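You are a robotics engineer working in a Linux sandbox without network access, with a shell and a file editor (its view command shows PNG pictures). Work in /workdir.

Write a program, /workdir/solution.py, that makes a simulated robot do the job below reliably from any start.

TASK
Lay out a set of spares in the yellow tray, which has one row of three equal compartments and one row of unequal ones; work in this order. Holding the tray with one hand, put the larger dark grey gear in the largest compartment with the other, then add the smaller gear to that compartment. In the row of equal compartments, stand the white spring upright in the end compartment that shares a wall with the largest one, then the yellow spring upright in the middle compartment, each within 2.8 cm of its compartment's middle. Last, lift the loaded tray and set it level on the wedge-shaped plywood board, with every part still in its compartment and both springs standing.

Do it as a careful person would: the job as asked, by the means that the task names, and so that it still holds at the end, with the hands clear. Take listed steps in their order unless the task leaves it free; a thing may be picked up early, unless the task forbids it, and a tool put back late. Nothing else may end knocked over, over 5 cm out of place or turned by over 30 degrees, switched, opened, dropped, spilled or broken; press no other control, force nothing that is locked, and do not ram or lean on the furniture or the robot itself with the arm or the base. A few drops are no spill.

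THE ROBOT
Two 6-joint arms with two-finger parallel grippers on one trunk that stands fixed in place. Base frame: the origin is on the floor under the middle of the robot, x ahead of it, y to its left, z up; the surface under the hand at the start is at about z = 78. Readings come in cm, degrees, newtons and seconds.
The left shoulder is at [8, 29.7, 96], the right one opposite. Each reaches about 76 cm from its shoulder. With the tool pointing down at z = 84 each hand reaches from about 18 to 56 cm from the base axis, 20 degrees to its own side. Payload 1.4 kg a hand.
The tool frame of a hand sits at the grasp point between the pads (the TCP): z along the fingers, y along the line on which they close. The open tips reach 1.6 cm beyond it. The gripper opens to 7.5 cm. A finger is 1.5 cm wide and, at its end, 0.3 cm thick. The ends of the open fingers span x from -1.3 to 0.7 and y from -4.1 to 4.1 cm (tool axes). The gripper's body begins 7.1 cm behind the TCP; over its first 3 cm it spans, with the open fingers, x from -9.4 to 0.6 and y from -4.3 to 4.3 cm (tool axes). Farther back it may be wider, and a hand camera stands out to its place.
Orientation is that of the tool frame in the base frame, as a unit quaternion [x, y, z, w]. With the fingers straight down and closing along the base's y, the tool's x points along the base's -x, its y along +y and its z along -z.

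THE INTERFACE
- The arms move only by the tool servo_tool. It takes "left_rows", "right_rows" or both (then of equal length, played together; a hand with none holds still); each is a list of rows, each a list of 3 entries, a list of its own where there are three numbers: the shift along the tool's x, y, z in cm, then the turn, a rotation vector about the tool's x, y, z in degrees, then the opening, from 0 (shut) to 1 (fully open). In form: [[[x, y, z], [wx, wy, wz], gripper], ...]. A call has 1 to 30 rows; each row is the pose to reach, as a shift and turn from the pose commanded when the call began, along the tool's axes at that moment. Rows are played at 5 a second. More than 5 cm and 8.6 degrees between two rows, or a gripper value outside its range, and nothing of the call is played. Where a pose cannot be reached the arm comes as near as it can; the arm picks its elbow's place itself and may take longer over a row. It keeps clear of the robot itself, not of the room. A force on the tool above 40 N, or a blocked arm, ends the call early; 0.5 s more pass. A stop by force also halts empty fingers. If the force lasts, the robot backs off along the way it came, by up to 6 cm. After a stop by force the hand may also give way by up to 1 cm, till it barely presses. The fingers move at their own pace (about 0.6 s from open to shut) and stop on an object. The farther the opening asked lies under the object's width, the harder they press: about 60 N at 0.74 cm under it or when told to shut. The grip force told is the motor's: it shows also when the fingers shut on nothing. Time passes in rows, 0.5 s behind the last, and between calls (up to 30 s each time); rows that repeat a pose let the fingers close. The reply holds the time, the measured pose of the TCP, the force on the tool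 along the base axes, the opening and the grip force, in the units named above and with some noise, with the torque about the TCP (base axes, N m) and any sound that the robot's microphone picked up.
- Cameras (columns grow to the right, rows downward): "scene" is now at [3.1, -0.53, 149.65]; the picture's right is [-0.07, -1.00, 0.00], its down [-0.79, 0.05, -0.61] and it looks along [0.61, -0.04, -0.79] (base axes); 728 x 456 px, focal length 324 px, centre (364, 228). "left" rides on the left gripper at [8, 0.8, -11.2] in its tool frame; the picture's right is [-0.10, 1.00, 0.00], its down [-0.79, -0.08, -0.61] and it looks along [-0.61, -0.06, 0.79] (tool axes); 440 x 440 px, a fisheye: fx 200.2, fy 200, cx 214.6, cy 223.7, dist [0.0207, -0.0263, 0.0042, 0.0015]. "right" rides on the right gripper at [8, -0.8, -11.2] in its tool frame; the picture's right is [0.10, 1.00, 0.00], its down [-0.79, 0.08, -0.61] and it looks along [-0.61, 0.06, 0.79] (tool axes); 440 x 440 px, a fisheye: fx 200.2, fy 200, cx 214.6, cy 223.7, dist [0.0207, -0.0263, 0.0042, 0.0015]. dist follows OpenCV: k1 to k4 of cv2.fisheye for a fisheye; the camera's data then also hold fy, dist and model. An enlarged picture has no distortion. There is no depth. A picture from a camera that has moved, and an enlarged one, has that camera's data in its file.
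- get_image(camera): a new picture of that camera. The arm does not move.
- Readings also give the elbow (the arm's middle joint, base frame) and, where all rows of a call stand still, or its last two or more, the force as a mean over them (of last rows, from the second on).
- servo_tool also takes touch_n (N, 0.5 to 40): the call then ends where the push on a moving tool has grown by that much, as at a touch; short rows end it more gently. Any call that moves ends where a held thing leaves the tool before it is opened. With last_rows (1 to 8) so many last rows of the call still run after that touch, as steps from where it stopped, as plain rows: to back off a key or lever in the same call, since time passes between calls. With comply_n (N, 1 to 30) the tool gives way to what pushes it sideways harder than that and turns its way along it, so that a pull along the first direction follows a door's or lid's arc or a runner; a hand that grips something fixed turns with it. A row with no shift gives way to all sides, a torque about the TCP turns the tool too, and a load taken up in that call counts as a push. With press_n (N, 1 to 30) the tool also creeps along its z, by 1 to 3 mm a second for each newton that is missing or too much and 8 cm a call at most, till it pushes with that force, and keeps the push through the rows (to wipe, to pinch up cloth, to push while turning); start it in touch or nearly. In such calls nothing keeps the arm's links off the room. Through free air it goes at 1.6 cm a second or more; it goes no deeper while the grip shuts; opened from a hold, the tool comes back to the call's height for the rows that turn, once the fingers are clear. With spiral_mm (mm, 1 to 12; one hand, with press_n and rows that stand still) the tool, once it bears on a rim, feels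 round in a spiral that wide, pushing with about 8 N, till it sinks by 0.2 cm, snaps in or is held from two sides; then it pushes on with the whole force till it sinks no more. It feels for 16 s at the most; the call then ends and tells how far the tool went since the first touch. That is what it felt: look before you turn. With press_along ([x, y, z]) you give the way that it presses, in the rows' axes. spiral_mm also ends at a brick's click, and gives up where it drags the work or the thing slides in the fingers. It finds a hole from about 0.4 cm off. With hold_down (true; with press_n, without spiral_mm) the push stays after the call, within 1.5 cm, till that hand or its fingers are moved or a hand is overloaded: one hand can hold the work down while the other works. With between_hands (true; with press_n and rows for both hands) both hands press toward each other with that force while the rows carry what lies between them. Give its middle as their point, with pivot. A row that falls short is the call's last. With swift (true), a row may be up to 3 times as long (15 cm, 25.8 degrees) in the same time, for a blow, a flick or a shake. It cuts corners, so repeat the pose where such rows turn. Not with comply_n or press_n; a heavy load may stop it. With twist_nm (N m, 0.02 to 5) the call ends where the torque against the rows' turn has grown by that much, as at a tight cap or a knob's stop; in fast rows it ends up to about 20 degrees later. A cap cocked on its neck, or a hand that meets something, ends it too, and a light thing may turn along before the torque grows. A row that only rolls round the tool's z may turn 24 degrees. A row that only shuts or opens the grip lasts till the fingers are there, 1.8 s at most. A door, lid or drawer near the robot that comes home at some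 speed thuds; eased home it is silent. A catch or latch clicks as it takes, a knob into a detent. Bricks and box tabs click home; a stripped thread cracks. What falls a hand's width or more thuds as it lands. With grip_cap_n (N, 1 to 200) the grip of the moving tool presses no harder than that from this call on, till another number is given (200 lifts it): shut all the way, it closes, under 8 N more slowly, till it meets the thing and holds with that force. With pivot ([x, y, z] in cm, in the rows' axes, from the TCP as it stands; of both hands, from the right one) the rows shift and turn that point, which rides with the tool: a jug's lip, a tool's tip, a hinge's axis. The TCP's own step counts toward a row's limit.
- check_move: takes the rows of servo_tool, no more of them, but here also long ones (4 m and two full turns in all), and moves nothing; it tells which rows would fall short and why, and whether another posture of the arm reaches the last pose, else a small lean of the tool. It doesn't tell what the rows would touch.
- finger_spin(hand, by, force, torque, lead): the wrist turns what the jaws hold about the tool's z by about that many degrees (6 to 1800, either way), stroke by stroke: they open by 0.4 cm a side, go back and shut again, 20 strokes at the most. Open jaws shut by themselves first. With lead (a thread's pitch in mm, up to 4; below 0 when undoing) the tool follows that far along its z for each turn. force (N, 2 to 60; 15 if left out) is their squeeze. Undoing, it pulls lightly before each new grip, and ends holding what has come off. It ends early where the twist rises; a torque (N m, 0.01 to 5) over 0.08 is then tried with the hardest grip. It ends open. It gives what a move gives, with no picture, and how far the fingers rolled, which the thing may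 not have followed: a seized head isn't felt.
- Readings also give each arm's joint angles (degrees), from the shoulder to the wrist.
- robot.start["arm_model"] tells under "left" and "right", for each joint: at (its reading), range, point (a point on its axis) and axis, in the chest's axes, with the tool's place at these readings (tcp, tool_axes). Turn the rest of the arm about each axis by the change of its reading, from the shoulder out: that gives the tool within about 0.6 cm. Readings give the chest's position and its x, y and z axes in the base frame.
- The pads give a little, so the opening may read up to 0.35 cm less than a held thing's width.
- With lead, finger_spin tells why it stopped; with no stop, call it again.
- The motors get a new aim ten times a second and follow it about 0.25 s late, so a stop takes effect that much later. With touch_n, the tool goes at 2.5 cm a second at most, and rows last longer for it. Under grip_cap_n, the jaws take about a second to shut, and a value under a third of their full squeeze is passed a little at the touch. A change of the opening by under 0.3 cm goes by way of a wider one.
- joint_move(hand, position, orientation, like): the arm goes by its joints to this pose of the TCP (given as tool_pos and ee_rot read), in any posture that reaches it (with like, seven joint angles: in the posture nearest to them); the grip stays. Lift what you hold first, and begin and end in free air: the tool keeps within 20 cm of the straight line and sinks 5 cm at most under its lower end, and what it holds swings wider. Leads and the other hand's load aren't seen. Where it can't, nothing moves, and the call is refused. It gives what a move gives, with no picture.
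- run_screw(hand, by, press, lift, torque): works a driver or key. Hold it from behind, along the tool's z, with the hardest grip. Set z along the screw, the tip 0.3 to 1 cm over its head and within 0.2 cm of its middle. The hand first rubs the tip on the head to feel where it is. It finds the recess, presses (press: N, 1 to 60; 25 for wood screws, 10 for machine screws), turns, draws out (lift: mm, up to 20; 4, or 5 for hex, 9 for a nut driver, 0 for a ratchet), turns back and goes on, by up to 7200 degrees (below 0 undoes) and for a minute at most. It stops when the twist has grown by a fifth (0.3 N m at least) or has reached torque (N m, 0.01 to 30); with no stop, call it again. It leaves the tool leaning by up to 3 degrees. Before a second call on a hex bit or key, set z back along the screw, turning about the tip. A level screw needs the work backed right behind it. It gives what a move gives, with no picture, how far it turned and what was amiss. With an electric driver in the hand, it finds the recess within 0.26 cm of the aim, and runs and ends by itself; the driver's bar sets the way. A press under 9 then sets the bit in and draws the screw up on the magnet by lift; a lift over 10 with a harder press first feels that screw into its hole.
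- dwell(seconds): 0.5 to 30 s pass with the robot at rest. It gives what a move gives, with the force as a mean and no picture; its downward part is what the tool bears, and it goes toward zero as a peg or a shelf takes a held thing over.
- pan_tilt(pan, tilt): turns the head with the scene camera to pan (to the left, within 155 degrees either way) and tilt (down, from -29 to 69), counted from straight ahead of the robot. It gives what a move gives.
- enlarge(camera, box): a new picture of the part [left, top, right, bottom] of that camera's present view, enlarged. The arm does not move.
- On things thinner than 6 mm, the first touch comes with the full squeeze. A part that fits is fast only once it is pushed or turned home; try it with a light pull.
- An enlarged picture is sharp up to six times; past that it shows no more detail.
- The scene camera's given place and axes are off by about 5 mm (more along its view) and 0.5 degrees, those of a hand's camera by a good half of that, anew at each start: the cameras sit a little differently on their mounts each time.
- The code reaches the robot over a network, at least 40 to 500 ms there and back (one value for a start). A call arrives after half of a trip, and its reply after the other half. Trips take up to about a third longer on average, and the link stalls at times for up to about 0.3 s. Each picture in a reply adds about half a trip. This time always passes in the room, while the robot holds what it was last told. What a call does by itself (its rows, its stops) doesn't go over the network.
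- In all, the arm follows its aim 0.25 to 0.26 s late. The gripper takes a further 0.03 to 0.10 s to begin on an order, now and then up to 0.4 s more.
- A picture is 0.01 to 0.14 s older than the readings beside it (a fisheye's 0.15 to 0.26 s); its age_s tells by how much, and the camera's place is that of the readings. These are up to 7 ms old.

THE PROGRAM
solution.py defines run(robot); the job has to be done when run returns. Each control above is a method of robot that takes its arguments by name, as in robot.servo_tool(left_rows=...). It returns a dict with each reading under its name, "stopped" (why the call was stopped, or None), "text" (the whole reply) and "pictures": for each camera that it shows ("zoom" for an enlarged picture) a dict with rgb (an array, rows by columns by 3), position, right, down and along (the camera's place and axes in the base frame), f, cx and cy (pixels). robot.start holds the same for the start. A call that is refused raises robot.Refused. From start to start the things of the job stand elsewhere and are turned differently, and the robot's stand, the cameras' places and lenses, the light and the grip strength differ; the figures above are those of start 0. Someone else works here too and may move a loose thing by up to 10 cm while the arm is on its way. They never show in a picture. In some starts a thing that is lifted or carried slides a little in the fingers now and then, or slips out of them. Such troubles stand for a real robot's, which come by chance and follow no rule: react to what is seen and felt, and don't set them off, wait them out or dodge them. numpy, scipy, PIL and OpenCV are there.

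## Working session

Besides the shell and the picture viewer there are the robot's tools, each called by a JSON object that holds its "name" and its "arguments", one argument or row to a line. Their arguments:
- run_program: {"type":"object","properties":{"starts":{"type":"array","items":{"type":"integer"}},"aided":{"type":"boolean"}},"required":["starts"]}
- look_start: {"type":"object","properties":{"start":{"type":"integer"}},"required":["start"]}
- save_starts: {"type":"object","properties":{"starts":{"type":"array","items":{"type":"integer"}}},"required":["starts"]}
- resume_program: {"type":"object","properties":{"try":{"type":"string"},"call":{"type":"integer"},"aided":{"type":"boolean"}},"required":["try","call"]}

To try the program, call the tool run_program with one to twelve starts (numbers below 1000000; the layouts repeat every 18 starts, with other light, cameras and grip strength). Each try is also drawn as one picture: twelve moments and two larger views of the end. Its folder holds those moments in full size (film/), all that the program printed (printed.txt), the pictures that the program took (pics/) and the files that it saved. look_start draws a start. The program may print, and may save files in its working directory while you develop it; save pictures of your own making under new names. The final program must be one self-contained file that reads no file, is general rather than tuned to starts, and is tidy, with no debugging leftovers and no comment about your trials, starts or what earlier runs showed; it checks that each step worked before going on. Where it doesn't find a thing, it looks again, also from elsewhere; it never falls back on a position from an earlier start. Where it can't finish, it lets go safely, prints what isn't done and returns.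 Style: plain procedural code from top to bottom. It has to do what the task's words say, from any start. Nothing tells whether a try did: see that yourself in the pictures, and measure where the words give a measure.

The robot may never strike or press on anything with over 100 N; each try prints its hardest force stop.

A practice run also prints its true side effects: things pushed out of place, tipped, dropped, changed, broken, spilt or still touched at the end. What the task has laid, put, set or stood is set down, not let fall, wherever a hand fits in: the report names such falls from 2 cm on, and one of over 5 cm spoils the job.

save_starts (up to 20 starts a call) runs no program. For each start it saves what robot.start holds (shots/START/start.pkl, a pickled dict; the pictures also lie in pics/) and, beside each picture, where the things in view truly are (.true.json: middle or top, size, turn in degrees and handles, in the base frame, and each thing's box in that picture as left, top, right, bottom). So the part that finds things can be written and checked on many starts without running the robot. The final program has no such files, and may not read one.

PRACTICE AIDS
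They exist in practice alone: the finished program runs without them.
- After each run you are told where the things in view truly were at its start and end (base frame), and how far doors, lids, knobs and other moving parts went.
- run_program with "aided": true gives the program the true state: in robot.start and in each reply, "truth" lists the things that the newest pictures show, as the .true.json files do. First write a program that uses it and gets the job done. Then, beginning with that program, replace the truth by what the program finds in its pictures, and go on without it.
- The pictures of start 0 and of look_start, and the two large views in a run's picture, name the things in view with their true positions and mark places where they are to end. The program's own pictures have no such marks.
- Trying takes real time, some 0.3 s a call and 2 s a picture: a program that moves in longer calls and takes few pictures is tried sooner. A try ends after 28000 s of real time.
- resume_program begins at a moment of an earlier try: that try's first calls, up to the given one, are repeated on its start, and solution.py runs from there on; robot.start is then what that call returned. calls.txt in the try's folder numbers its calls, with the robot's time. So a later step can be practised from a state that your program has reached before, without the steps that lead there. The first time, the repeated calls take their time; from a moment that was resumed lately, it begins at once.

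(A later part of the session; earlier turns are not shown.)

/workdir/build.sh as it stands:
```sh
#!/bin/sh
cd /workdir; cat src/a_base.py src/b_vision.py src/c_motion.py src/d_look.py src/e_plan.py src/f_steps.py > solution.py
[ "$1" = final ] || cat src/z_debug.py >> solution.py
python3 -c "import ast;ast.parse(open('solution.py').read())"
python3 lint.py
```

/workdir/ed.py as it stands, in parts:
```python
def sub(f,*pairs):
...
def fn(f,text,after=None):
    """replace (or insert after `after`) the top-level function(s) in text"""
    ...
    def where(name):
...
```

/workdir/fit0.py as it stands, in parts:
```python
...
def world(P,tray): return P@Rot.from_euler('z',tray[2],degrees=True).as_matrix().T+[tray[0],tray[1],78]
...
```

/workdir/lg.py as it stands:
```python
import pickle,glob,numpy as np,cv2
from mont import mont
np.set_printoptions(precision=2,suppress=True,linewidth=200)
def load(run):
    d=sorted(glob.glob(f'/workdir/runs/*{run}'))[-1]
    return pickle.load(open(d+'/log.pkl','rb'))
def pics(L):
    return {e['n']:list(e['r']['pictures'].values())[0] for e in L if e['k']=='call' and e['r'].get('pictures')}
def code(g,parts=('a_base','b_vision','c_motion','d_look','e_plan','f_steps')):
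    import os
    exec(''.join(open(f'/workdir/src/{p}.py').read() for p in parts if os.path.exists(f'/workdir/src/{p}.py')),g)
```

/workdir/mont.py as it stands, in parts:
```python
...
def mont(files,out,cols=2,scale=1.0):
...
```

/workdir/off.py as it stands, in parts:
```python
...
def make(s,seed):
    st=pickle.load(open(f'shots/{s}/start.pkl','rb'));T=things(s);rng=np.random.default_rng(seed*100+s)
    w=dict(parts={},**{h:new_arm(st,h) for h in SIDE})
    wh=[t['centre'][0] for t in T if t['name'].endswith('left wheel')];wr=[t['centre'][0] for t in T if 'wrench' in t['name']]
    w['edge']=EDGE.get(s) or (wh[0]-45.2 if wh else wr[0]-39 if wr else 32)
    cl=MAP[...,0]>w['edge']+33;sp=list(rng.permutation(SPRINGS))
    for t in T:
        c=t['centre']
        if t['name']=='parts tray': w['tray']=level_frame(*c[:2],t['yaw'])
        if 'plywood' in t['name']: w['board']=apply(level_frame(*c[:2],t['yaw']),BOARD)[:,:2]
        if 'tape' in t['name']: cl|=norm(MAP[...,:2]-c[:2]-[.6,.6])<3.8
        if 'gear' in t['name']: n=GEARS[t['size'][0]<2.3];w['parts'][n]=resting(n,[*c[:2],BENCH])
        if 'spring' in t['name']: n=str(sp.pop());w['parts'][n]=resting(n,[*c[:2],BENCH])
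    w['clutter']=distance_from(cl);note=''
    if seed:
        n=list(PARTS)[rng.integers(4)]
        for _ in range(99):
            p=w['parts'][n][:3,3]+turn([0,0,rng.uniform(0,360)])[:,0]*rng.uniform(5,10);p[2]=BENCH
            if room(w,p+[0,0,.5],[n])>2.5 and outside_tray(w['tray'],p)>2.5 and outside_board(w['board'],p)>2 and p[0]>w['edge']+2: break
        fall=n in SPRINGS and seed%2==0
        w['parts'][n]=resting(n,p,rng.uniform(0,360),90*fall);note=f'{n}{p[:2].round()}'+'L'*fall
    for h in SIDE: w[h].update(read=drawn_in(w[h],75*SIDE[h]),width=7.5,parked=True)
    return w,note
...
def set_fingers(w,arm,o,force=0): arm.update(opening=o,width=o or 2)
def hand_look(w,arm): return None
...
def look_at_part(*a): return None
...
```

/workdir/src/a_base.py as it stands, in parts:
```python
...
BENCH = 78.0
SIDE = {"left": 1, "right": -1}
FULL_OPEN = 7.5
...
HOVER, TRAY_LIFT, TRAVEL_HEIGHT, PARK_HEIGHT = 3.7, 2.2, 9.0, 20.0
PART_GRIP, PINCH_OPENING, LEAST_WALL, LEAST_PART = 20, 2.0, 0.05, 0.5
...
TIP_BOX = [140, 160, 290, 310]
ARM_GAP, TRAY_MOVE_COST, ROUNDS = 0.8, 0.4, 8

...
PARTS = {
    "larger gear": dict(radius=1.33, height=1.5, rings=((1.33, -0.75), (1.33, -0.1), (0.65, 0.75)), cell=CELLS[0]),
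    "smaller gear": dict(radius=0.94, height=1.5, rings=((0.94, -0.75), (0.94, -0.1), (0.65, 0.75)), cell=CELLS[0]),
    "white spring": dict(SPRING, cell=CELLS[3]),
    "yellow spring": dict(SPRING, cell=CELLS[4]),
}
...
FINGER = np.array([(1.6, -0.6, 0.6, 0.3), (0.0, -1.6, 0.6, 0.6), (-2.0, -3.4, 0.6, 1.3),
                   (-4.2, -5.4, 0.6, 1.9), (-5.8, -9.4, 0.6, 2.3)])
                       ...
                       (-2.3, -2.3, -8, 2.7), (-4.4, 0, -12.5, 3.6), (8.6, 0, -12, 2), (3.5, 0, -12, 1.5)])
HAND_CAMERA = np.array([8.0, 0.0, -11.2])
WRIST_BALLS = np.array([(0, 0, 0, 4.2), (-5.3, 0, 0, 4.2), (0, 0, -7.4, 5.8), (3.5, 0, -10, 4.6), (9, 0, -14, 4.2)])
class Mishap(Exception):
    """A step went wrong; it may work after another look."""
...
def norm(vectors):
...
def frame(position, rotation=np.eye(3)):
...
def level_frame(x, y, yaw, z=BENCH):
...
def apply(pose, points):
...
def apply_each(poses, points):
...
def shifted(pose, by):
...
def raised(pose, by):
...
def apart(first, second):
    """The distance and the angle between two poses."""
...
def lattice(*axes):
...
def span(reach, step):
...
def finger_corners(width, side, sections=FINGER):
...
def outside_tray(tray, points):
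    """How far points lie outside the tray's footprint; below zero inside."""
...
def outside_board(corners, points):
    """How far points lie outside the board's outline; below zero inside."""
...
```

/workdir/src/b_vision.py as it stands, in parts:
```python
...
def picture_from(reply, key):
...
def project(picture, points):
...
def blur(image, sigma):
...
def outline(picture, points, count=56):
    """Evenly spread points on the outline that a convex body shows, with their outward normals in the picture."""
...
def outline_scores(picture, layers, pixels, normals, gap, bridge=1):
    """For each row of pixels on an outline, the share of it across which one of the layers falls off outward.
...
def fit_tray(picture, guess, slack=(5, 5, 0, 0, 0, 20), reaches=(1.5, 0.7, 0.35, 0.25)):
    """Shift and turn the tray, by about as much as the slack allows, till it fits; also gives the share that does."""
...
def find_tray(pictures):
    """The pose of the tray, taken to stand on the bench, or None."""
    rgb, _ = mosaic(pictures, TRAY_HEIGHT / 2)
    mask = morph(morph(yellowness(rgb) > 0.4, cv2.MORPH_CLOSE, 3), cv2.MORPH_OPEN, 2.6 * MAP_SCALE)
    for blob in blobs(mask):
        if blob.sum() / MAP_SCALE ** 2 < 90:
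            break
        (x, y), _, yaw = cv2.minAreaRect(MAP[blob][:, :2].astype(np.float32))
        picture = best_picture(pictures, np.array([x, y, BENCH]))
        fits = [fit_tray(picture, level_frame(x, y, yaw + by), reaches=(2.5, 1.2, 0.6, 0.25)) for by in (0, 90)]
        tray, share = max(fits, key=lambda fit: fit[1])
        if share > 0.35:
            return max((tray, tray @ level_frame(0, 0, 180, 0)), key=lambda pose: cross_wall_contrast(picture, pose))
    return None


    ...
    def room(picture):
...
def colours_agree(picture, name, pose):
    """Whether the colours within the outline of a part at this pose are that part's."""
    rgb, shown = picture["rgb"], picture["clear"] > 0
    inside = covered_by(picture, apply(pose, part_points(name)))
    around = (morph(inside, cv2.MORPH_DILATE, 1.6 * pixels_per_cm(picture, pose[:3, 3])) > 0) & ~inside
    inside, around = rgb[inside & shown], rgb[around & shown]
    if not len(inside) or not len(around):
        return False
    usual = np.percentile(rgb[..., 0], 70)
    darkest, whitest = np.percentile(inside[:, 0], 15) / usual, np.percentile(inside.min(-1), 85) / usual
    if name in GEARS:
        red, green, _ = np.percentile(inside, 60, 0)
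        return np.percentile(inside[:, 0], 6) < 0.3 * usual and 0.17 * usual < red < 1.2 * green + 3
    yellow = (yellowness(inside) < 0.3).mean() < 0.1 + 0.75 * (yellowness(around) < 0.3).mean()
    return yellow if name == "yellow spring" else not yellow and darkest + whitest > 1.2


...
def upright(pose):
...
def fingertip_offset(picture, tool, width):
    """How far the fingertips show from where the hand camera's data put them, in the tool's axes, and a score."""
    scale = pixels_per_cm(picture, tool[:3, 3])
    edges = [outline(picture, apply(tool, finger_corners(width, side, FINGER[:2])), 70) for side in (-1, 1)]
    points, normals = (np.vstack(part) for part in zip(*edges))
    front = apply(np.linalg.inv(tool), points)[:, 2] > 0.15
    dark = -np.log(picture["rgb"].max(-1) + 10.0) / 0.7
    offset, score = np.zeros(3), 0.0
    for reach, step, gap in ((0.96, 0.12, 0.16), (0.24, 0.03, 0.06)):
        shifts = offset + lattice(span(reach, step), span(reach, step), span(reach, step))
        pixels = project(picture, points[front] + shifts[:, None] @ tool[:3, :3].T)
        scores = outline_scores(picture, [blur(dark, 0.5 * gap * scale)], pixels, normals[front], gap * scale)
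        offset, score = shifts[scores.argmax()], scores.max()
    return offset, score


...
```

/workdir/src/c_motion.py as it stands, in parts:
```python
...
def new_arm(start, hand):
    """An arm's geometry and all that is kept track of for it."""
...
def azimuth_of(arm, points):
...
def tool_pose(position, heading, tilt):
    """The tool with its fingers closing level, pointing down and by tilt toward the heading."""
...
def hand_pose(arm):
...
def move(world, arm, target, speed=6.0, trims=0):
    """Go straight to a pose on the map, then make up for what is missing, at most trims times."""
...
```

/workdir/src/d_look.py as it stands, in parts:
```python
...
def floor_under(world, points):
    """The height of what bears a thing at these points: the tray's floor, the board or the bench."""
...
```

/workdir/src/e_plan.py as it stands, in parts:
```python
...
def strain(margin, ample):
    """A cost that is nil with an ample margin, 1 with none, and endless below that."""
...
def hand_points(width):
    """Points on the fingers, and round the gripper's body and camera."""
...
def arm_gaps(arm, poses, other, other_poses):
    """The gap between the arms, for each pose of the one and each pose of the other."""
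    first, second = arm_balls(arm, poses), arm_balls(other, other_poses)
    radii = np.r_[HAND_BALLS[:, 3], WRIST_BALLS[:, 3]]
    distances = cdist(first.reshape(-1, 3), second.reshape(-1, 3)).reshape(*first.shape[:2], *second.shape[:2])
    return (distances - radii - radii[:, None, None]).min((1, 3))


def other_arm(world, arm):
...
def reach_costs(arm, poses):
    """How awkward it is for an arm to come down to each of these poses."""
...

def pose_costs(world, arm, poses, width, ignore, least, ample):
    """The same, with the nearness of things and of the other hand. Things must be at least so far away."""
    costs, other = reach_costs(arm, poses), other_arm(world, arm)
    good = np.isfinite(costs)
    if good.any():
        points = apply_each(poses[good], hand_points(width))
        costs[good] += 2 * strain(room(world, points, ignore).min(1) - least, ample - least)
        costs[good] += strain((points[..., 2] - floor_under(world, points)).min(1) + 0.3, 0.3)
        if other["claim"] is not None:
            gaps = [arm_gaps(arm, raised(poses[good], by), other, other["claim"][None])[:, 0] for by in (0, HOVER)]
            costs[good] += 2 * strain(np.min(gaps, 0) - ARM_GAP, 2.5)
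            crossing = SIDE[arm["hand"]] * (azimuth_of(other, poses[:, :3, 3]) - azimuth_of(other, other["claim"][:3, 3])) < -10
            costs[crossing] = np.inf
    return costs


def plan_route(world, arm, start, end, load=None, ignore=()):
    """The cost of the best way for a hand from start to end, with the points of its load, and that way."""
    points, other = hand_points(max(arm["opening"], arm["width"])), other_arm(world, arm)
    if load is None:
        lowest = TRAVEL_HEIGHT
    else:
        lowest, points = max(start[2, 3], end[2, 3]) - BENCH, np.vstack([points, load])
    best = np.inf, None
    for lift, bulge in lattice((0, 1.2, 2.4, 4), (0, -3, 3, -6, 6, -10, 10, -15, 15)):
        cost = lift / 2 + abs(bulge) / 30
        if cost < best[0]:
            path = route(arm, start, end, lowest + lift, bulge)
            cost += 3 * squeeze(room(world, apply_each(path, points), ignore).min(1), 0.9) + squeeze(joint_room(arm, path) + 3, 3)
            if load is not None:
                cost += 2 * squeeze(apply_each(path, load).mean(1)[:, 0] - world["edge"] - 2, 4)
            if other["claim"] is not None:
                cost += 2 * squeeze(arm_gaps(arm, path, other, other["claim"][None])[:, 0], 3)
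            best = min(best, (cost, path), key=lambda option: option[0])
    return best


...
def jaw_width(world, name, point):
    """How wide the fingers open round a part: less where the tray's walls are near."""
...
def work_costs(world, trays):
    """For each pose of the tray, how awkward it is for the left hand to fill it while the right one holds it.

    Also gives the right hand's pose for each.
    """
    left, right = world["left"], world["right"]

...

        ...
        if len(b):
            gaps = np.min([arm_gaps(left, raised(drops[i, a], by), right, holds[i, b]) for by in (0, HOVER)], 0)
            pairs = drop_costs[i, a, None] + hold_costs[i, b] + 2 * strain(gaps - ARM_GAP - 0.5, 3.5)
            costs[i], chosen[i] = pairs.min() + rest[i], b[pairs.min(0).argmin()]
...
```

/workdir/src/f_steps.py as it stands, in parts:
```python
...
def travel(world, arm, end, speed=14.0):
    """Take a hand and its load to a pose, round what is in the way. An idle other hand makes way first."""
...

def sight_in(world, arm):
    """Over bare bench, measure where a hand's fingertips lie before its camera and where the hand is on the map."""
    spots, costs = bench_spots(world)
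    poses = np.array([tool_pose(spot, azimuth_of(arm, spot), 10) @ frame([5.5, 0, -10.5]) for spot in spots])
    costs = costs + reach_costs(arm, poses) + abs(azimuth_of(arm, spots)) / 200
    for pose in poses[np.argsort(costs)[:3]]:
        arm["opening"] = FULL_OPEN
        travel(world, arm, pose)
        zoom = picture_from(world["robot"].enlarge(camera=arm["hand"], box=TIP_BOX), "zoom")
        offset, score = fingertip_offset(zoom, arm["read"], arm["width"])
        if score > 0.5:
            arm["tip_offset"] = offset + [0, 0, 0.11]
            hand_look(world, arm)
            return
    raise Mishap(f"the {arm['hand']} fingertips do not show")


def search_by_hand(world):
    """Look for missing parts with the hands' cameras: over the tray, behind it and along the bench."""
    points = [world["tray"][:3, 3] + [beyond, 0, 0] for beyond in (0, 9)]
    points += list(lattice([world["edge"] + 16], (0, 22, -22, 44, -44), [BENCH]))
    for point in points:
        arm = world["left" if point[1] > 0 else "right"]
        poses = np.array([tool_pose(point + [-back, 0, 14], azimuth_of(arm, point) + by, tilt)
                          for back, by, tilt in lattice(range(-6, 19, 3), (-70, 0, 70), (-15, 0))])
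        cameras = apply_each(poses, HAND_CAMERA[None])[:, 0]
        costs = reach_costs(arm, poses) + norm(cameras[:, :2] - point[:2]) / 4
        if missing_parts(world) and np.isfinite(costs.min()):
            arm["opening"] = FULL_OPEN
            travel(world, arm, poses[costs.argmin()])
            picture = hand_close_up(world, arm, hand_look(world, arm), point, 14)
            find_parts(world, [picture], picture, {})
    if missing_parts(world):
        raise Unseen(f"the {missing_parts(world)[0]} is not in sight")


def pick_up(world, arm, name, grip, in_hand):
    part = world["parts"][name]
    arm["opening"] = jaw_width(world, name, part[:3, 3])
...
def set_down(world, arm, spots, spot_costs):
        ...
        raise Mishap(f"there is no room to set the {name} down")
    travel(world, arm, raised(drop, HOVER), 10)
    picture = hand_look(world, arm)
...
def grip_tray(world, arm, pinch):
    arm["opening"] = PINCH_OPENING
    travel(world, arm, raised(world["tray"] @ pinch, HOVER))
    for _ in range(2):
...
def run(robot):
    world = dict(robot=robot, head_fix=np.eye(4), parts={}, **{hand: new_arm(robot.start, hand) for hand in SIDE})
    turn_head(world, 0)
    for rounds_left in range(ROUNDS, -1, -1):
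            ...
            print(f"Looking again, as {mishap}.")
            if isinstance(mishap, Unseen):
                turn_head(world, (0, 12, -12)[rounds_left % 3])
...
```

```bash
cd /workdir && cat > gh.py <<'E'
"""gear grips: believed tip height over the floor, force, slide on closing"""
from rep import *
for r in sys.argv[1:]:
    r=os.path.basename(r);L=load(r);o=[];cur=None
    for e in L:
        if e['k']=='call' and e['name']=='servo_tool': last=e['r']
        if e['k']=='in' and e['name']=='pick_up' and 'gear' in e['a'][2]: cur=e
        if cur and e['k']=='in' and e['name']=='set_fingers':
            h=e['a'][1];a=e['state'][h];H=hand_pose(a);z=apply(H,hand_points(a['width']))[:,2].min()-BENCH;F=last[f'{h}_ft_force'][2]
        if cur and e['k']=='out' and e['name']=='set_fingers':
            if e['a'][2]==0: o.append(f"{h[0]} t{np.degrees(np.arccos(-H[2,2])):.0f} z{z:.2f} F{F:.0f} d{apart(H,hand_pose(e['state'][h]))[0]:.1f} w{e['state'][h]['width']:.1f};")
            cur=None
    print(f"{r[1:3]}/{r[9:]}",*o)
E
python3 gh.py runs/009* runs/010* runs/012*
```

```text
09/0 l t15 z-0.03 F2 d0.0 w2.5; l t15 z0.02 F2 d0.1 w2.6; l t30 z0.12 F1 d0.1 w1.8;
09/16 r t25 z0.17 F2 d0.1 w2.5; l t15 z0.06 F3 d0.0 w2.6; l t35 z0.12 F2 d0.1 w1.8;
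09/3 r t25 z0.10 F-0 d0.5 w2.5; l t15 z0.06 F1 d0.1 w2.5;
10/1 r t20 z0.10 F2 d0.1 w2.6; l t40 z0.07 F1 d0.0 w2.6; l t40 z0.07 F4 d0.1 w2.6; l t35 z0.01 F2 d0.1 w1.8;
10/2 r t35 z0.07 F4 d0.4 w2.5; l t35 z0.06 F2 d0.0 w2.6; l t40 z0.14 F1 d0.1 w1.8;
10/4
10/5 r t45 z0.13 F2 d0.4 w1.6; l t35 z0.11 F1 d0.1 w0.0; r t35 z0.10 F-3 d0.1 w2.6; l t36 z0.48 F2 d0.9 w2.5; l t25 z0.13 F0 d0.1 w1.8; l t30 z0.09 F1 d0.1 w0.0; l t32 z1.01 F14 d0.4 w0.0;
10/6 l t35 z0.04 F2 d0.5 w2.5; l t10 z-0.09 F2 d0.1 w1.8;
10/7 l t45 z0.13 F0 d0.0 w2.6; l t35 z0.01 F-0 d0.1 w2.6; l t25 z-0.02 F2 d0.0 w1.8;
12/10
12/11 l t45 z0.00 F-2 d0.2 w0.0; l t45 z0.06 F2 d0.1 w0.0;
12/8 l t35 z0.13 F-1 d0.1 w2.5; l t15 z0.13 F0 d0.1 w1.8;
12/9 r t40 z0.09 F2 d0.3 w2.6; l t15 z0.65 F15 d0.2 w2.6; l t30 z0.77 F15 d1.3 w1.8;
```

```bash
cd /workdir && cat > t18.py <<'E'
from rep import *
ims=[]
for r in sys.argv[1:]:
    r=os.path.basename(r);L=load(r);o=[];P=pics(L)
    for e in L:
        if e['k']=='out' and e['name']=='fingertip_offset':
            o.append(f"{e['r'][0]} {e['r'][1]:.2f} w{e['a'][2]}")
            if r=='012_start9':
                p=picture_from(dict(pictures=dict(z=P[e['a'][0][1]])),'z');im=p['rgb'].copy()
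                for s in(-1,1):
                    for q in project(p,outline(p,apply(e['a'][1]@frame(e['r'][0]),finger_corners(e['a'][2],s,FINGER[:2])),30)[0]): cv2.circle(im,tuple(q.round().astype(int).tolist()),1,(255,0,0),-1)
                ims.append(im)
    print(f"{r[1:3]}/{r[9:]}",*o)
mont(ims,'v/a.png',2,1)
E
python3 t18.py runs/009* runs/010* runs/012*
```

```text
09/0 [0.09 0.09 0.  ] 0.77 w7.49 [0.03 0.09 0.03] 0.86 w7.49
09/16 [ 0.21  0.06 -0.51] 0.81 w7.49 [ 0.18 -0.24 -0.33] 0.87 w7.49
09/3 [-0.06  0.36 -0.21] 0.77 w7.5 [-0.18 -0.36 -0.09] 0.78 w7.5
10/1 [-0.18  0.12 -0.09] 0.80 w7.51 [0.12 0.18 0.09] 0.70 w7.51
10/2 [-0.03  0.03 -0.21] 0.84 w7.49 [ 0.   -0.12 -0.3 ] 0.87 w7.49
10/4 [-0.09  0.27  0.3 ] 0.85 w7.5 [-0.36  0.06  0.24] 0.85 w7.5
10/5 [-0.15  0.   -0.42] 0.85 w7.5 [ 0.09 -0.12  0.15] 0.92 w7.5
10/6 [ 0.24 -0.03 -0.45] 0.80 w7.49 [-0.21  0.06 -0.15] 0.84 w7.49
10/7 [ 0.09  0.15 -0.33] 0.84 w7.5 [-0.3   0.   -0.03] 0.83 w7.5
12/10 [ 0.21 -0.03  0.06] 0.76 w7.49 [-0.33 -0.36  0.12] 0.77 w7.49
12/11 [ 0.18  0.33 -0.75] 0.84 w7.5 [ 0.12 -0.12 -0.87] 0.85 w7.5
12/8 [-0.09  0.18 -0.27] 0.80 w7.51 [-0.06 -0.18 -0.18] 0.81 w7.51
12/9 [-0.75  0.03 -0.81] 0.55 w7.49 [-0.33  0.39 -0.03] 0.74 w7.49
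```

View /workdir/v/a.png

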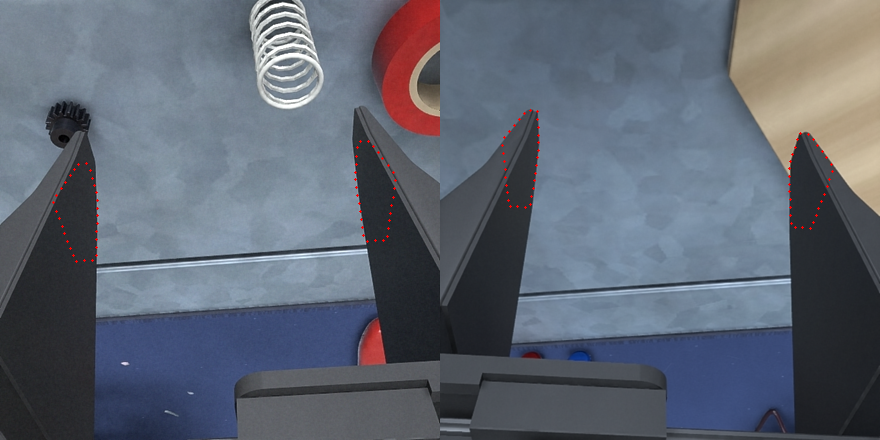

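```bash
cd /workdir && python3 - <<'E'
from ed import *
sub('b_vision','''    dark = -np.log(picture["rgb"].max(-1) + 10.0) / 0.7
''','''    red, _, blue = np.moveaxis(np.log(picture["rgb"] + 10.0), -1, 0)
    layers = [-blue / 0.7, (red - blue) / 0.12]
''','''        scores = outline_scores(picture, [blur(dark, 0.5 * gap * scale)], pixels, normals[front], gap * scale)
''','''        soft = [blur(layer, 0.5 * gap * scale) for layer in layers]
        scores = outline_scores(picture, soft, pixels, normals[front], gap * scale)
''',"fit_tray(picture, level_frame(x, y, yaw + by), reaches=(2.5, 1.2, 0.6, 0.25)) for by in (0, 90)]","fit_tray(picture, level_frame(x, y, yaw + by), (5, 5, 1.5, 0, 0, 20), (2.5, 1.2, 0.6, 0.25))\n                for by in (0, 90)]",
'"""The pose of the tray, taken to stand on the bench, or None."""','"""The rough pose of the tray, or None."""',
"and 0.17 * usual < red < 1.2 * green + 3","and red < 1.2 * green + 3")
E
cat > t18.py <<'E'
from rep import *
for r in sys.argv[1:]:
    r=os.path.basename(r);L=load(r);o=[];P=pics(L)
    for e in L:
        if e['k']=='out' and e['name']=='fingertip_offset':
            p=picture_from(dict(pictures=dict(z=P[e['a'][0][1]])),'z');f,s=fingertip_offset(p,*e['a'][1:])
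            o.append(f"{f-e['r'][0]} {s:.2f}")
    print(f"{r[1:3]}/{r[9:]}",*o)
E
python3 t18.py runs/009* runs/010* runs/012*; python3 mk.py runs/012_start8 runs/012_start9; rm ds/011_start10.pkl; python3 mk.py runs/012_start10; python3 tp.py sh
```

```text
09/0 [-0.48  0.18  0.72] 0.63 [-0.03  0.    0.03] 0.90
09/16 [0. 0. 0.] 0.81 [0. 0. 0.] 0.87
09/3 [ 0.    0.   -0.03] 0.83 [-0.03  0.    0.03] 0.80
10/1 [ 0.    0.   -0.03] 0.81 [-0.24 -0.09  0.42] 0.59
10/2 [ 0.    0.   -0.03] 0.86 [ 0.    0.   -0.03] 0.86
10/4 [-0.03  0.    0.  ] 0.86 [ 0.    0.   -0.03] 0.89
10/5 [0. 0. 0.] 0.74 [0. 0. 0.] 0.92
10/6 [ 0.    0.   -0.06] 0.88 [0. 0. 0.] 0.82
10/7 [0. 0. 0.] 0.84 [ 0.    0.   -0.03] 0.88
12/10 [-0.03  0.    0.  ] 0.84 [ 0.    0.   -0.03] 0.83
12/11 [-0.03  0.    0.  ] 0.86 [ 0.    0.   -0.03] 0.86
12/8 [0. 0. 0.] 0.81 [ 0.    0.   -0.03] 0.77
12/9 [0.66 0.   0.66] 0.69 [0. 0. 0.] 0.73
hand larger gear true 0 0 0 58 73 76 77 80 | false 0 0 0 0 0 0 0
hand smaller gear true 0 0 66 66 70 82 86 88 | false 0 0 0 0
hand white spring true 0 69 71 79 80 85 90 90 | false
hand yellow spring true 70 72 73 74 76 85 92 97 | false
head larger gear true 68 68 80 81 82 82 83 83 | false 80 58 54 54 53 52 51 51
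head smaller gear true 75 80 80 83 85 86 87 87 | false 82 74 73 73 68 62 62 59
head white spring true 68 69 85 85 85 86 87 88 | false 49 48 47 43 38 38 38 35
head yellow spring true 65 67 68 70 71 76 77 84 | false 56 18 16 15 14 13 10 9
cpu 6.0 10.6
40 pictures
```

```bash
cd /workdir && cat > t19.py <<'E'
from rep import *
ims=[]
for r,k in (('009_start0',0),('010_start1',1),('012_start9',0),('010_start5',0)):
    L=load(r);P=pics(L);e=[e for e in L if e['k']=='out' and e['name']=='fingertip_offset'][k]
    p=picture_from(dict(pictures=dict(z=P[e['a'][0][1]])),'z');im=p['rgb'].copy();f,s=fingertip_offset(p,*e['a'][1:])
    for s in(-1,1):
        for q in project(p,outline(p,apply(e['a'][1]@frame(f),finger_corners(e['a'][2],s,FINGER[:2])),30)[0]): cv2.circle(im,tuple(q.round().astype(int).tolist()),1,(255,0,0),-1)
    ims.append(im[40:300])
mont(ims,'v/a.png',2,1)
E
python3 t19.py
```

```text
(no output)
```

View /workdir/v/a.png

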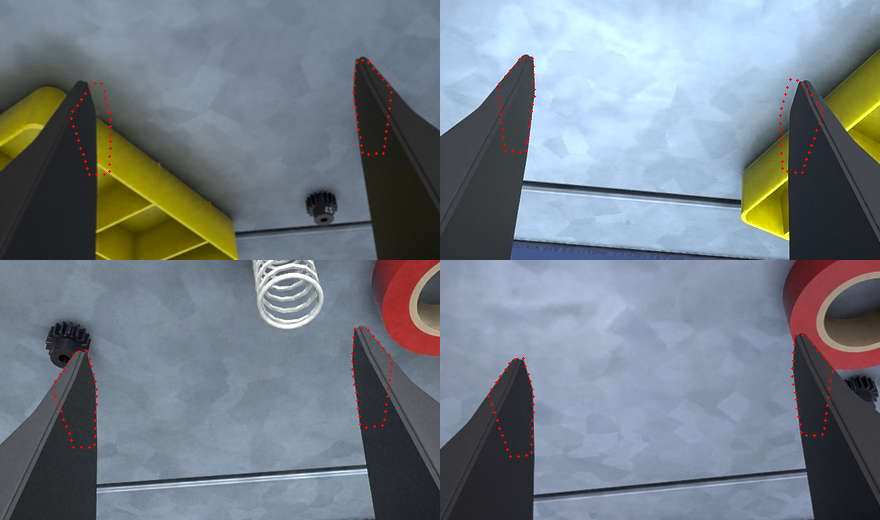

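```bash
cd /workdir && python3 - <<'E'
from ed import *
sub('b_vision','''    red, _, blue = np.moveaxis(np.log(picture["rgb"] + 10.0), -1, 0)
    layers = [-blue / 0.7, (red - blue) / 0.12]
''','''    light = np.log(picture["rgb"] + 10.0)
    dark, grey = -light.max(-1) / 0.6, -np.minimum(np.ptp(light, axis=-1), 0.4) / 0.15
''','for layer in layers]\n        scores = outline_scores(picture, soft, pixels, normals[front]','for layer in (dark, grey)]\n        scores = outline_scores(picture, soft, pixels, normals[front]')
sub('a_base','ARM_GAP, TRAY_MOVE_COST, ROUNDS = 0.8, 0.4, 8','ARM_GAP, TRAY_MOVE_COST, ROUNDS = 1.2, 0.4, 10',
'HAND_CAMERA = np.array([8.0, 0.0, -11.2])','HAND_CAMERA, HAND_VIEW = np.array([8.0, 0.0, -11.2]), np.array([-0.61, 0.0, 0.79])')
fn('e_plan','''def bare_bench(world, points, ignore=()):
    """How far points on the bench are from anything but its bare top."""
    return np.min([room(world, points + [0, 0, 0.5], ignore), outside_tray(world["tray"], points) - 0.5,
                   outside_board(world["board"], points) + 0.5, points[..., 0] - world["edge"] + 0.5], 0)


def bench_in_sight(world, poses):
    """The area of bare bench by which a hand's camera can find its place at each pose."""
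    cameras = apply_each(poses, HAND_CAMERA[None])
    rays = lattice(span(21, 3.5), span(21, 3.5), [BENCH]) - cameras * [0, 0, 1]
    seen = (rays * (poses[:, :3, :3] @ HAND_VIEW)[:, None]).sum(-1) > 0.47 * norm(rays)
    seen &= (norm(rays[..., :2]) < 6 - 2.4 * rays[..., 2]) & (bare_bench(world, cameras + rays, ["tray", *PARTS]) > 1.8)
    return 3.5 ** 2 * seen.sum(1)''',after='room')
fn('e_plan','''def pose_costs(world, arm, poses, width, ignore, least, ample):
    """The same, with the view, earlier mishaps and the nearness of the other hand and of things (least to ample)."""
    costs, other = reach_costs(arm, poses), other_arm(world, arm)
    good = np.isfinite(costs)
    if not good.any():
        return costs
    poses, places = poses[good], poses[good, :3, 3]
    points = apply_each(poses, hand_points(width))
    costs[good] += 2 * strain(room(world, points, ignore).min(1) - least, ample - least)
    costs[good] += strain((points[..., 2] - floor_under(world, points)).min(1) + 0.3, 0.3)
    costs[good] += 2 * strain(bench_in_sight(world, poses), 260)
    for failed in world["failed"]:
        costs[good] += 0.6 * (abs(poses - failed) < [0.25, 0.25, 0.25, 1.5]).all((1, 2))
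    if other["claim"] is not None:
        gaps = np.min([arm_gaps(arm, raised(poses, by), other, other["claim"][None])[:, 0] for by in (0, HOVER)], 0)
        berth = np.clip(outside_tray(world["tray"], places), 0, 2.5)
        beyond = SIDE[other["hand"]] * (azimuth_of(other, places) - azimuth_of(other, other["claim"][:3, 3]))
        costs[good] += 2 * strain(gaps - berth, 2.2) + np.where(beyond > 10, np.inf, 0)
    return costs


def bench_spots(world, ignore=()):
    """Free spots on the bare bench, with costs."""
    spots = lattice(world["edge"] + np.arange(3.5, 24, 2.5), span(45, 3), [BENCH])
    gaps = bare_bench(world, spots, ignore)
    return spots[gaps > 3], strain(gaps[gaps > 3] - 3, 3)''')
sub('e_plan','"""The gap between the arms, for each pose of the one and each pose of the other."""','"""The spare room between the arms, for each pose of the one and each pose of the other."""',
'radii[:, None, None]).min((1, 3))','radii[:, None, None]).min((1, 3)) - ARM_GAP','gaps - ARM_GAP - 0.5, 3.5','gaps - 0.3, 3.3','[:, 0], 3)\n','[:, 0], 2.2)\n')
fn('f_steps','''def sight_in(world, arm):
    """Over bare bench, measure where a hand's fingertips lie before its camera and where the hand is on the map."""
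    spots, _ = bench_spots(world)
    poses = np.array([tool_pose(spot, azimuth_of(arm, spot), 10) for spot in spots])
    behind_tips = bare_bench(world, apply_each(poses, lattice([-0.8], (-6.6, 6.6), [0]))).min(1)
    poses = poses @ frame([5.5, 0, -10.5])
    costs = 2 * strain(behind_tips, 4) + reach_costs(arm, poses) + abs(azimuth_of(arm, spots)) / 200
    for least in (0.72, 0.66, 0.6, 0.5):
        arm["opening"] = FULL_OPEN
        travel(world, arm, poses[costs.argmin()])
        zoom = picture_from(world["robot"].enlarge(camera=arm["hand"], box=TIP_BOX), "zoom")
        offset, score = fingertip_offset(zoom, arm["read"], arm["width"])
        if score > least:
            arm["tip_offset"] = offset + [0, 0, 0.11]
            hand_look(world, arm)
            return
        costs += norm(spots - spots[costs.argmin()]) < 8
    raise Mishap(f"the {arm['hand']} fingertips do not show")


def pick_up(world, arm, name, grip, in_hand):
    part = world["parts"][name]
    arm["opening"] = jaw_width(world, name, part[:3, 3])
    hover(world, arm, grip)
    for reach in (1.0, 0.6):
        look_at_part(world, arm, name, reach)
        if upright(world["parts"][name]) != upright(part):
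            raise Mishap(f"the {name} does not lie as it seemed to")
        grip, part = shifted(grip, world["parts"][name][:3, 3] - part[:3, 3]), world["parts"][name]
        move(world, arm, raised(grip, 0.6), 4, trims=1)
    move(world, arm, grip, 2)
    set_fingers(world, arm, 0, PART_GRIP)
    if arm["width"] < LEAST_PART:
        raise Mishap(f"the fingers missed the {name}")
    short = np.minimum(grip[:3, 3] - hand_pose(arm)[:3, 3], [np.inf, np.inf, 0.1]) @ grip[:3, :3]
    arm["holds"], arm["in_hand"] = name, shifted(in_hand, short * [1, 0, 1])
    del world["parts"][name]
    move(world, arm, raised(grip, HOVER + 0.4))''')
fn('f_steps','''def hover(world, arm, pose, speed=14.0):
    """Bring a hand over a pose. Should the step fail, other poses will be preferred."""
    world["aim"] = pose
    travel(world, arm, raised(pose, HOVER), speed)''',after='travel')
sub('f_steps','travel(world, arm, raised(drop, HOVER), 10)','hover(world, arm, drop, 10)','travel(world, arm, raised(world["tray"] @ pinch, HOVER))','hover(world, arm, world["tray"] @ pinch)',
'''    world = dict(robot=robot, head_fix=np.eye(4), parts={}, **{hand: new_arm(robot.start, hand) for hand in SIDE})
''','''    world = dict(robot=robot, head_fix=np.eye(4), parts={}, aim=np.eye(4), failed=[])
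    world.update({hand: new_arm(robot.start, hand) for hand in SIDE})
''','''            if isinstance(mishap, Unseen):''','''            world["failed"].append(world["aim"])
            if isinstance(mishap, Unseen):''')
s=open('off.py').read().replace("w=dict(parts={},","w=dict(parts={},failed=[],").replace("if g<.5","if g<0");open('off.py','w').write(s)
E
./build.sh; python3 t18.py runs/009* runs/010* runs/012*; cat offall.sh; sh offall.sh 0
```

```text
09/0 [0. 0. 0.] 0.86 [-0.03  0.03  0.06] 0.91
09/16 [0.   0.   0.03] 0.87 [0. 0. 0.] 0.91
09/3 [0. 0. 0.] 0.83 [0. 0. 0.] 0.84
10/1 [ 0.    0.   -0.03] 0.86 [ 0.    0.   -0.03] 0.80
10/2 [0. 0. 0.] 0.89 [0. 0. 0.] 0.91
10/4 [0. 0. 0.] 0.90 [0. 0. 0.] 0.91
10/5 [-0.03  0.    0.  ] 0.92 [0. 0. 0.] 0.95
10/6 [0. 0. 0.] 0.86 [0. 0. 0.] 0.91
10/7 [0. 0. 0.] 0.89 [0. 0. 0.] 0.89
12/10 [ 0.    0.   -0.03] 0.84 [ 0.03  0.   -0.03] 0.84
12/11 [0. 0. 0.] 0.89 [0. 0. 0.] 0.90
12/8 [0. 0. 0.] 0.86 [0. 0. 0.] 0.85
12/9 [-0.03  0.   -0.03] 0.60 [0. 0. 0.] 0.80
(python3 off.py $1 0 1 2 3 4 5 6 7 8 > v/o1 2>&1 & python3 off.py $1 9 10 11 12 13 14 15 16 17 > v/o2 2>&1; wait); cat v/o1 v/o2
0  Tl(49,4,120;5,-0,t8) Ll[t15 r0.2 g2] Sl[t30 r0.5 g2] Wl[t15 r0.6] Yl[t15 r0.6] Tr(42,-21,150;-5,-2,t31) 4s
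1  Tr(60,8,100;-8,4,t31) Lr[t30 @43,15] Ll[t35 r0.4 g3] Sl[t35 r0.0 g3] Wl[t20 r0.6] Yl[t25 r0.6] Tr(52,-47,20;-8,4,t31) 2s
2  Tr(45,-8,100;5,0,t20) Lr[t30 @50,9] Ll[t15 r0.2 g2] Sl[t40 r0.4 g3] Wl[t15 r0.6] Yl[t25 r0.7] Tr(57,-43,-30;-5,-3,t8) 2s
3  Tr(48,-4,140;5,-0,t8) Lr[t25 @43,12] Ll[t15 r0.2 g2] Sl[t30 r0.5 g2] Wl[t15 r0.8] Yl[t25 r0.8] Tr(55,-46,80;-5,-2,t31) 3s
4  Ll[t15 @53,27] Ll[t5 r0.6 g3] Sl[t30 r0.2 g2] Wl[t25 r0.6] Yl[t15 r0.5] Tr(48,-24,80;-8,3,t8) 5s
5  Tl(50,0,100;-3,4,t20) Lr[t35 @48,15] Ll[t15 r0.2 g2] Sl[t30 r0.2 g2] Wl[t15 r0.6] Yl[t15 r0.6] Tr(57,-35,90;-5,-2,t31) 3s
6  Tl(49,12,120;0,-3,t8) Ll[t45 r0.0 g7] Sl[t30 r0.3 g2] Wl[t15 r0.6] Yl[t15 r0.6] Tr(50,-14,120;-8,4,t31) 2s
7  Tl(43,8,40;2,-6,t31) Ll[t15 @43,24] Ll[t25 r0.1 g2] Sl[t30 r-0.1 g4] Wl[t10 r0.5] Yl[t10 r0.6] Tr(43,-31,150;-5,-3,t8) 9s
8  Tl(49,4,120;5,-0,t8) Ll[t40 r0.1 g2] Sl[t10 r0.2 g2] Wl[t15 r0.6] Yl[t15 r0.6] Tr(43,-21,130;-5,-2,t31) 2s
9  Tl(46,-4,120;6,-0,t20) Lr[t35 @53,9] Ll[t15 r0.2 g2] Sl[t30 r0.5 g2] Wl[t15 r0.7] Yl[t15 r0.7] Tr(55,-27,70;-5,-3,t20) 7s
10  Ll[t15 @38,21] Ll[t10 r0.6 g3] Sl[t30 r0.2 g4] Wl[t10 r0.5] Yl[t10 r0.5] Tr(51,-13,60;-6,6,t20) 5s
11  Tl(46,12,40;-3,-6,t20) Ll[t15 @43,27] Ll[t10 r0.6 g3] Sl[t15 r0.1 g2] Wl[t10 r0.5] Yl[t10 r0.6] Tr(50,-29,10;-3,-6,t31) 10s
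12  Tr(43,4,40;-3,-6,t31) Ll[t35 @56,24] Ll[t30 r-0.0 g2] Sl[t10 r-0.1 g2] Wl[t10 r0.5] Yl[t10 r0.6] Tr(46,-36,110;-5,-3,t8) 9s
13  Tl(46,0,120;6,-0,t31) Lr[t25 @38,12] Ll[t15 r0.2 g2] Sl[t30 r0.5 g2] Wl[t15 r0.7] Yl[t15 r0.7] Tr(56,-31,100;-5,-3,t20) 8s
14  Tl(43,4,40;-3,3,t8) Ll[t25 @53,15] Ll[t30 r-0.0 g2] Sl[t10 r-0.1 g2] Wl[t10 r0.5] Yl[t25 r0.7] Tr(44,-33,-70;-2,-6,t8) 4s
15  Tr(46,0,140;6,-0,t20) Lr[t40 @56,9] Ll[t20 r0.2 g3] Sl[t30 r0.5 g2] Wl[t15 r0.8] Yl[t25 r0.8] Tr(46,0,120;-5,-3,t20) Tr(58,-38,90;-5,-2,t31) 9s
16  Lr[t25 @38,15] Ll[t15 r0.2 g2] Sl[t30 r0.5 g2] Wl[t15 r0.7] Yl[t15 r0.8] Tr(52,-34,110;-5,-3,t20) 4s
17  Tl(43,4,60;0,-3,t8) Ll[t30 @56,15] Ll[t15 r0.6 g4] Sl[t25 r0.5 g4] Wl[t10 r0.5] Yl[t10 r0.5] Tr(47,-26,130;-5,-3,t8) 3s
```

```bash
cd /workdir && python3 - <<'E'
from ed import *
sub('b_vision','0.4) / 0.15','0.4) / 0.12','''        offset, score = shifts[scores.argmax()], scores.max()
''','''        best = np.argmax(scores - step * norm(shifts) ** 2)
        offset, score = shifts[best], scores[best]
''')
E
python3 t18.py runs/009* runs/012*; for s in 1 2 4; do sh offall.sh $s | grep -E 'FAIL|!|Error'; done; ./build.sh
```

```text
09/0 [0. 0. 0.] 0.87 [-0.03  0.03  0.06] 0.91
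09/16 [0. 0. 0.] 0.87 [0. 0. 0.] 0.91
09/3 [0. 0. 0.] 0.83 [0.   0.   0.03] 0.85
12/10 [-0.03  0.    0.  ] 0.87 [ 0.03  0.   -0.03] 0.84
12/11 [0. 0. 0.] 0.89 [0.   0.   0.03] 0.89
12/8 [0. 0. 0.] 0.86 [0. 0. 0.] 0.85
12/9 [0.66 0.   0.66] 0.74 [0. 0. 0.] 0.81
7 white spring[42. 19.] Tr(43,8,20;0,-4,t31) Ll[t15 @46,27] Ll[t15 @46,27] Ll[t15 @46,27] Sl[t15 @53,24] Sl[t15 @53,24] Sl[t15 @53,24] FAIL the larger gear did not get into its compartment 8s
4 white spring[64. 12.]L Ll[t20 @58,24] Ll[t25 r0.5 g2] Sl[t10 r0.3 g5] FAIL neither hand can take the white spring 4s
5 yellow spring[56. 22.]L Tl(50,8,100;-3,4,t20) Ll[t40 @58,30] Ll[t15 r0.2 g2] Sl[t30 r0.2 g2] Wl[t15 r0.6] Yl[t-40 @56,24] FAIL the left hand has no free way 3s
11 smaller gear[54. 16.] Tl(43,8,20;-3,-6,t20) Ll[t15 @46,24] Ll[t15 @46,24] Ll[t15 @46,24] Sl[t15 @53,21] Sl[t15 @53,21] Sl[t15 @53,21] FAIL the larger gear did not get into its compartment 11s
12 white spring[49. 26.]L Tr(43,4,40;-3,-6,t31) Ll[t35 @56,18] Ll[t30 r-0.0 g2] Sl[t10 r-0.1 g2] FAIL the left hand has no free way 8s
15 yellow spring[57. 26.]L Tr(46,0,140;6,-0,t20) Lr[t40 @56,9] Ll[t20 r0.2 g3] Sl[t30 r0.5 g2] Wl[t25 r0.8] FAIL neither hand can take the yellow spring 7s
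16 yellow spring[55. 14.]L Lr[t25 @38,15] Ll[t15 r0.2 g2] Sl[t30 r0.5 g2] Wl[t15 r0.7] FAIL neither hand can take the yellow spring 3s
11 larger gear[ 48. -10.] Tl(43,4,20;-3,-6,t20) Ll[t30 @48,21] Ll[t15 @48,21] Ll[t15 @48,21] Sl[t20 @56,21] Sl[t15 @56,21] Sl[t15 @56,21] FAIL the larger gear did not get into its compartment 12s
```

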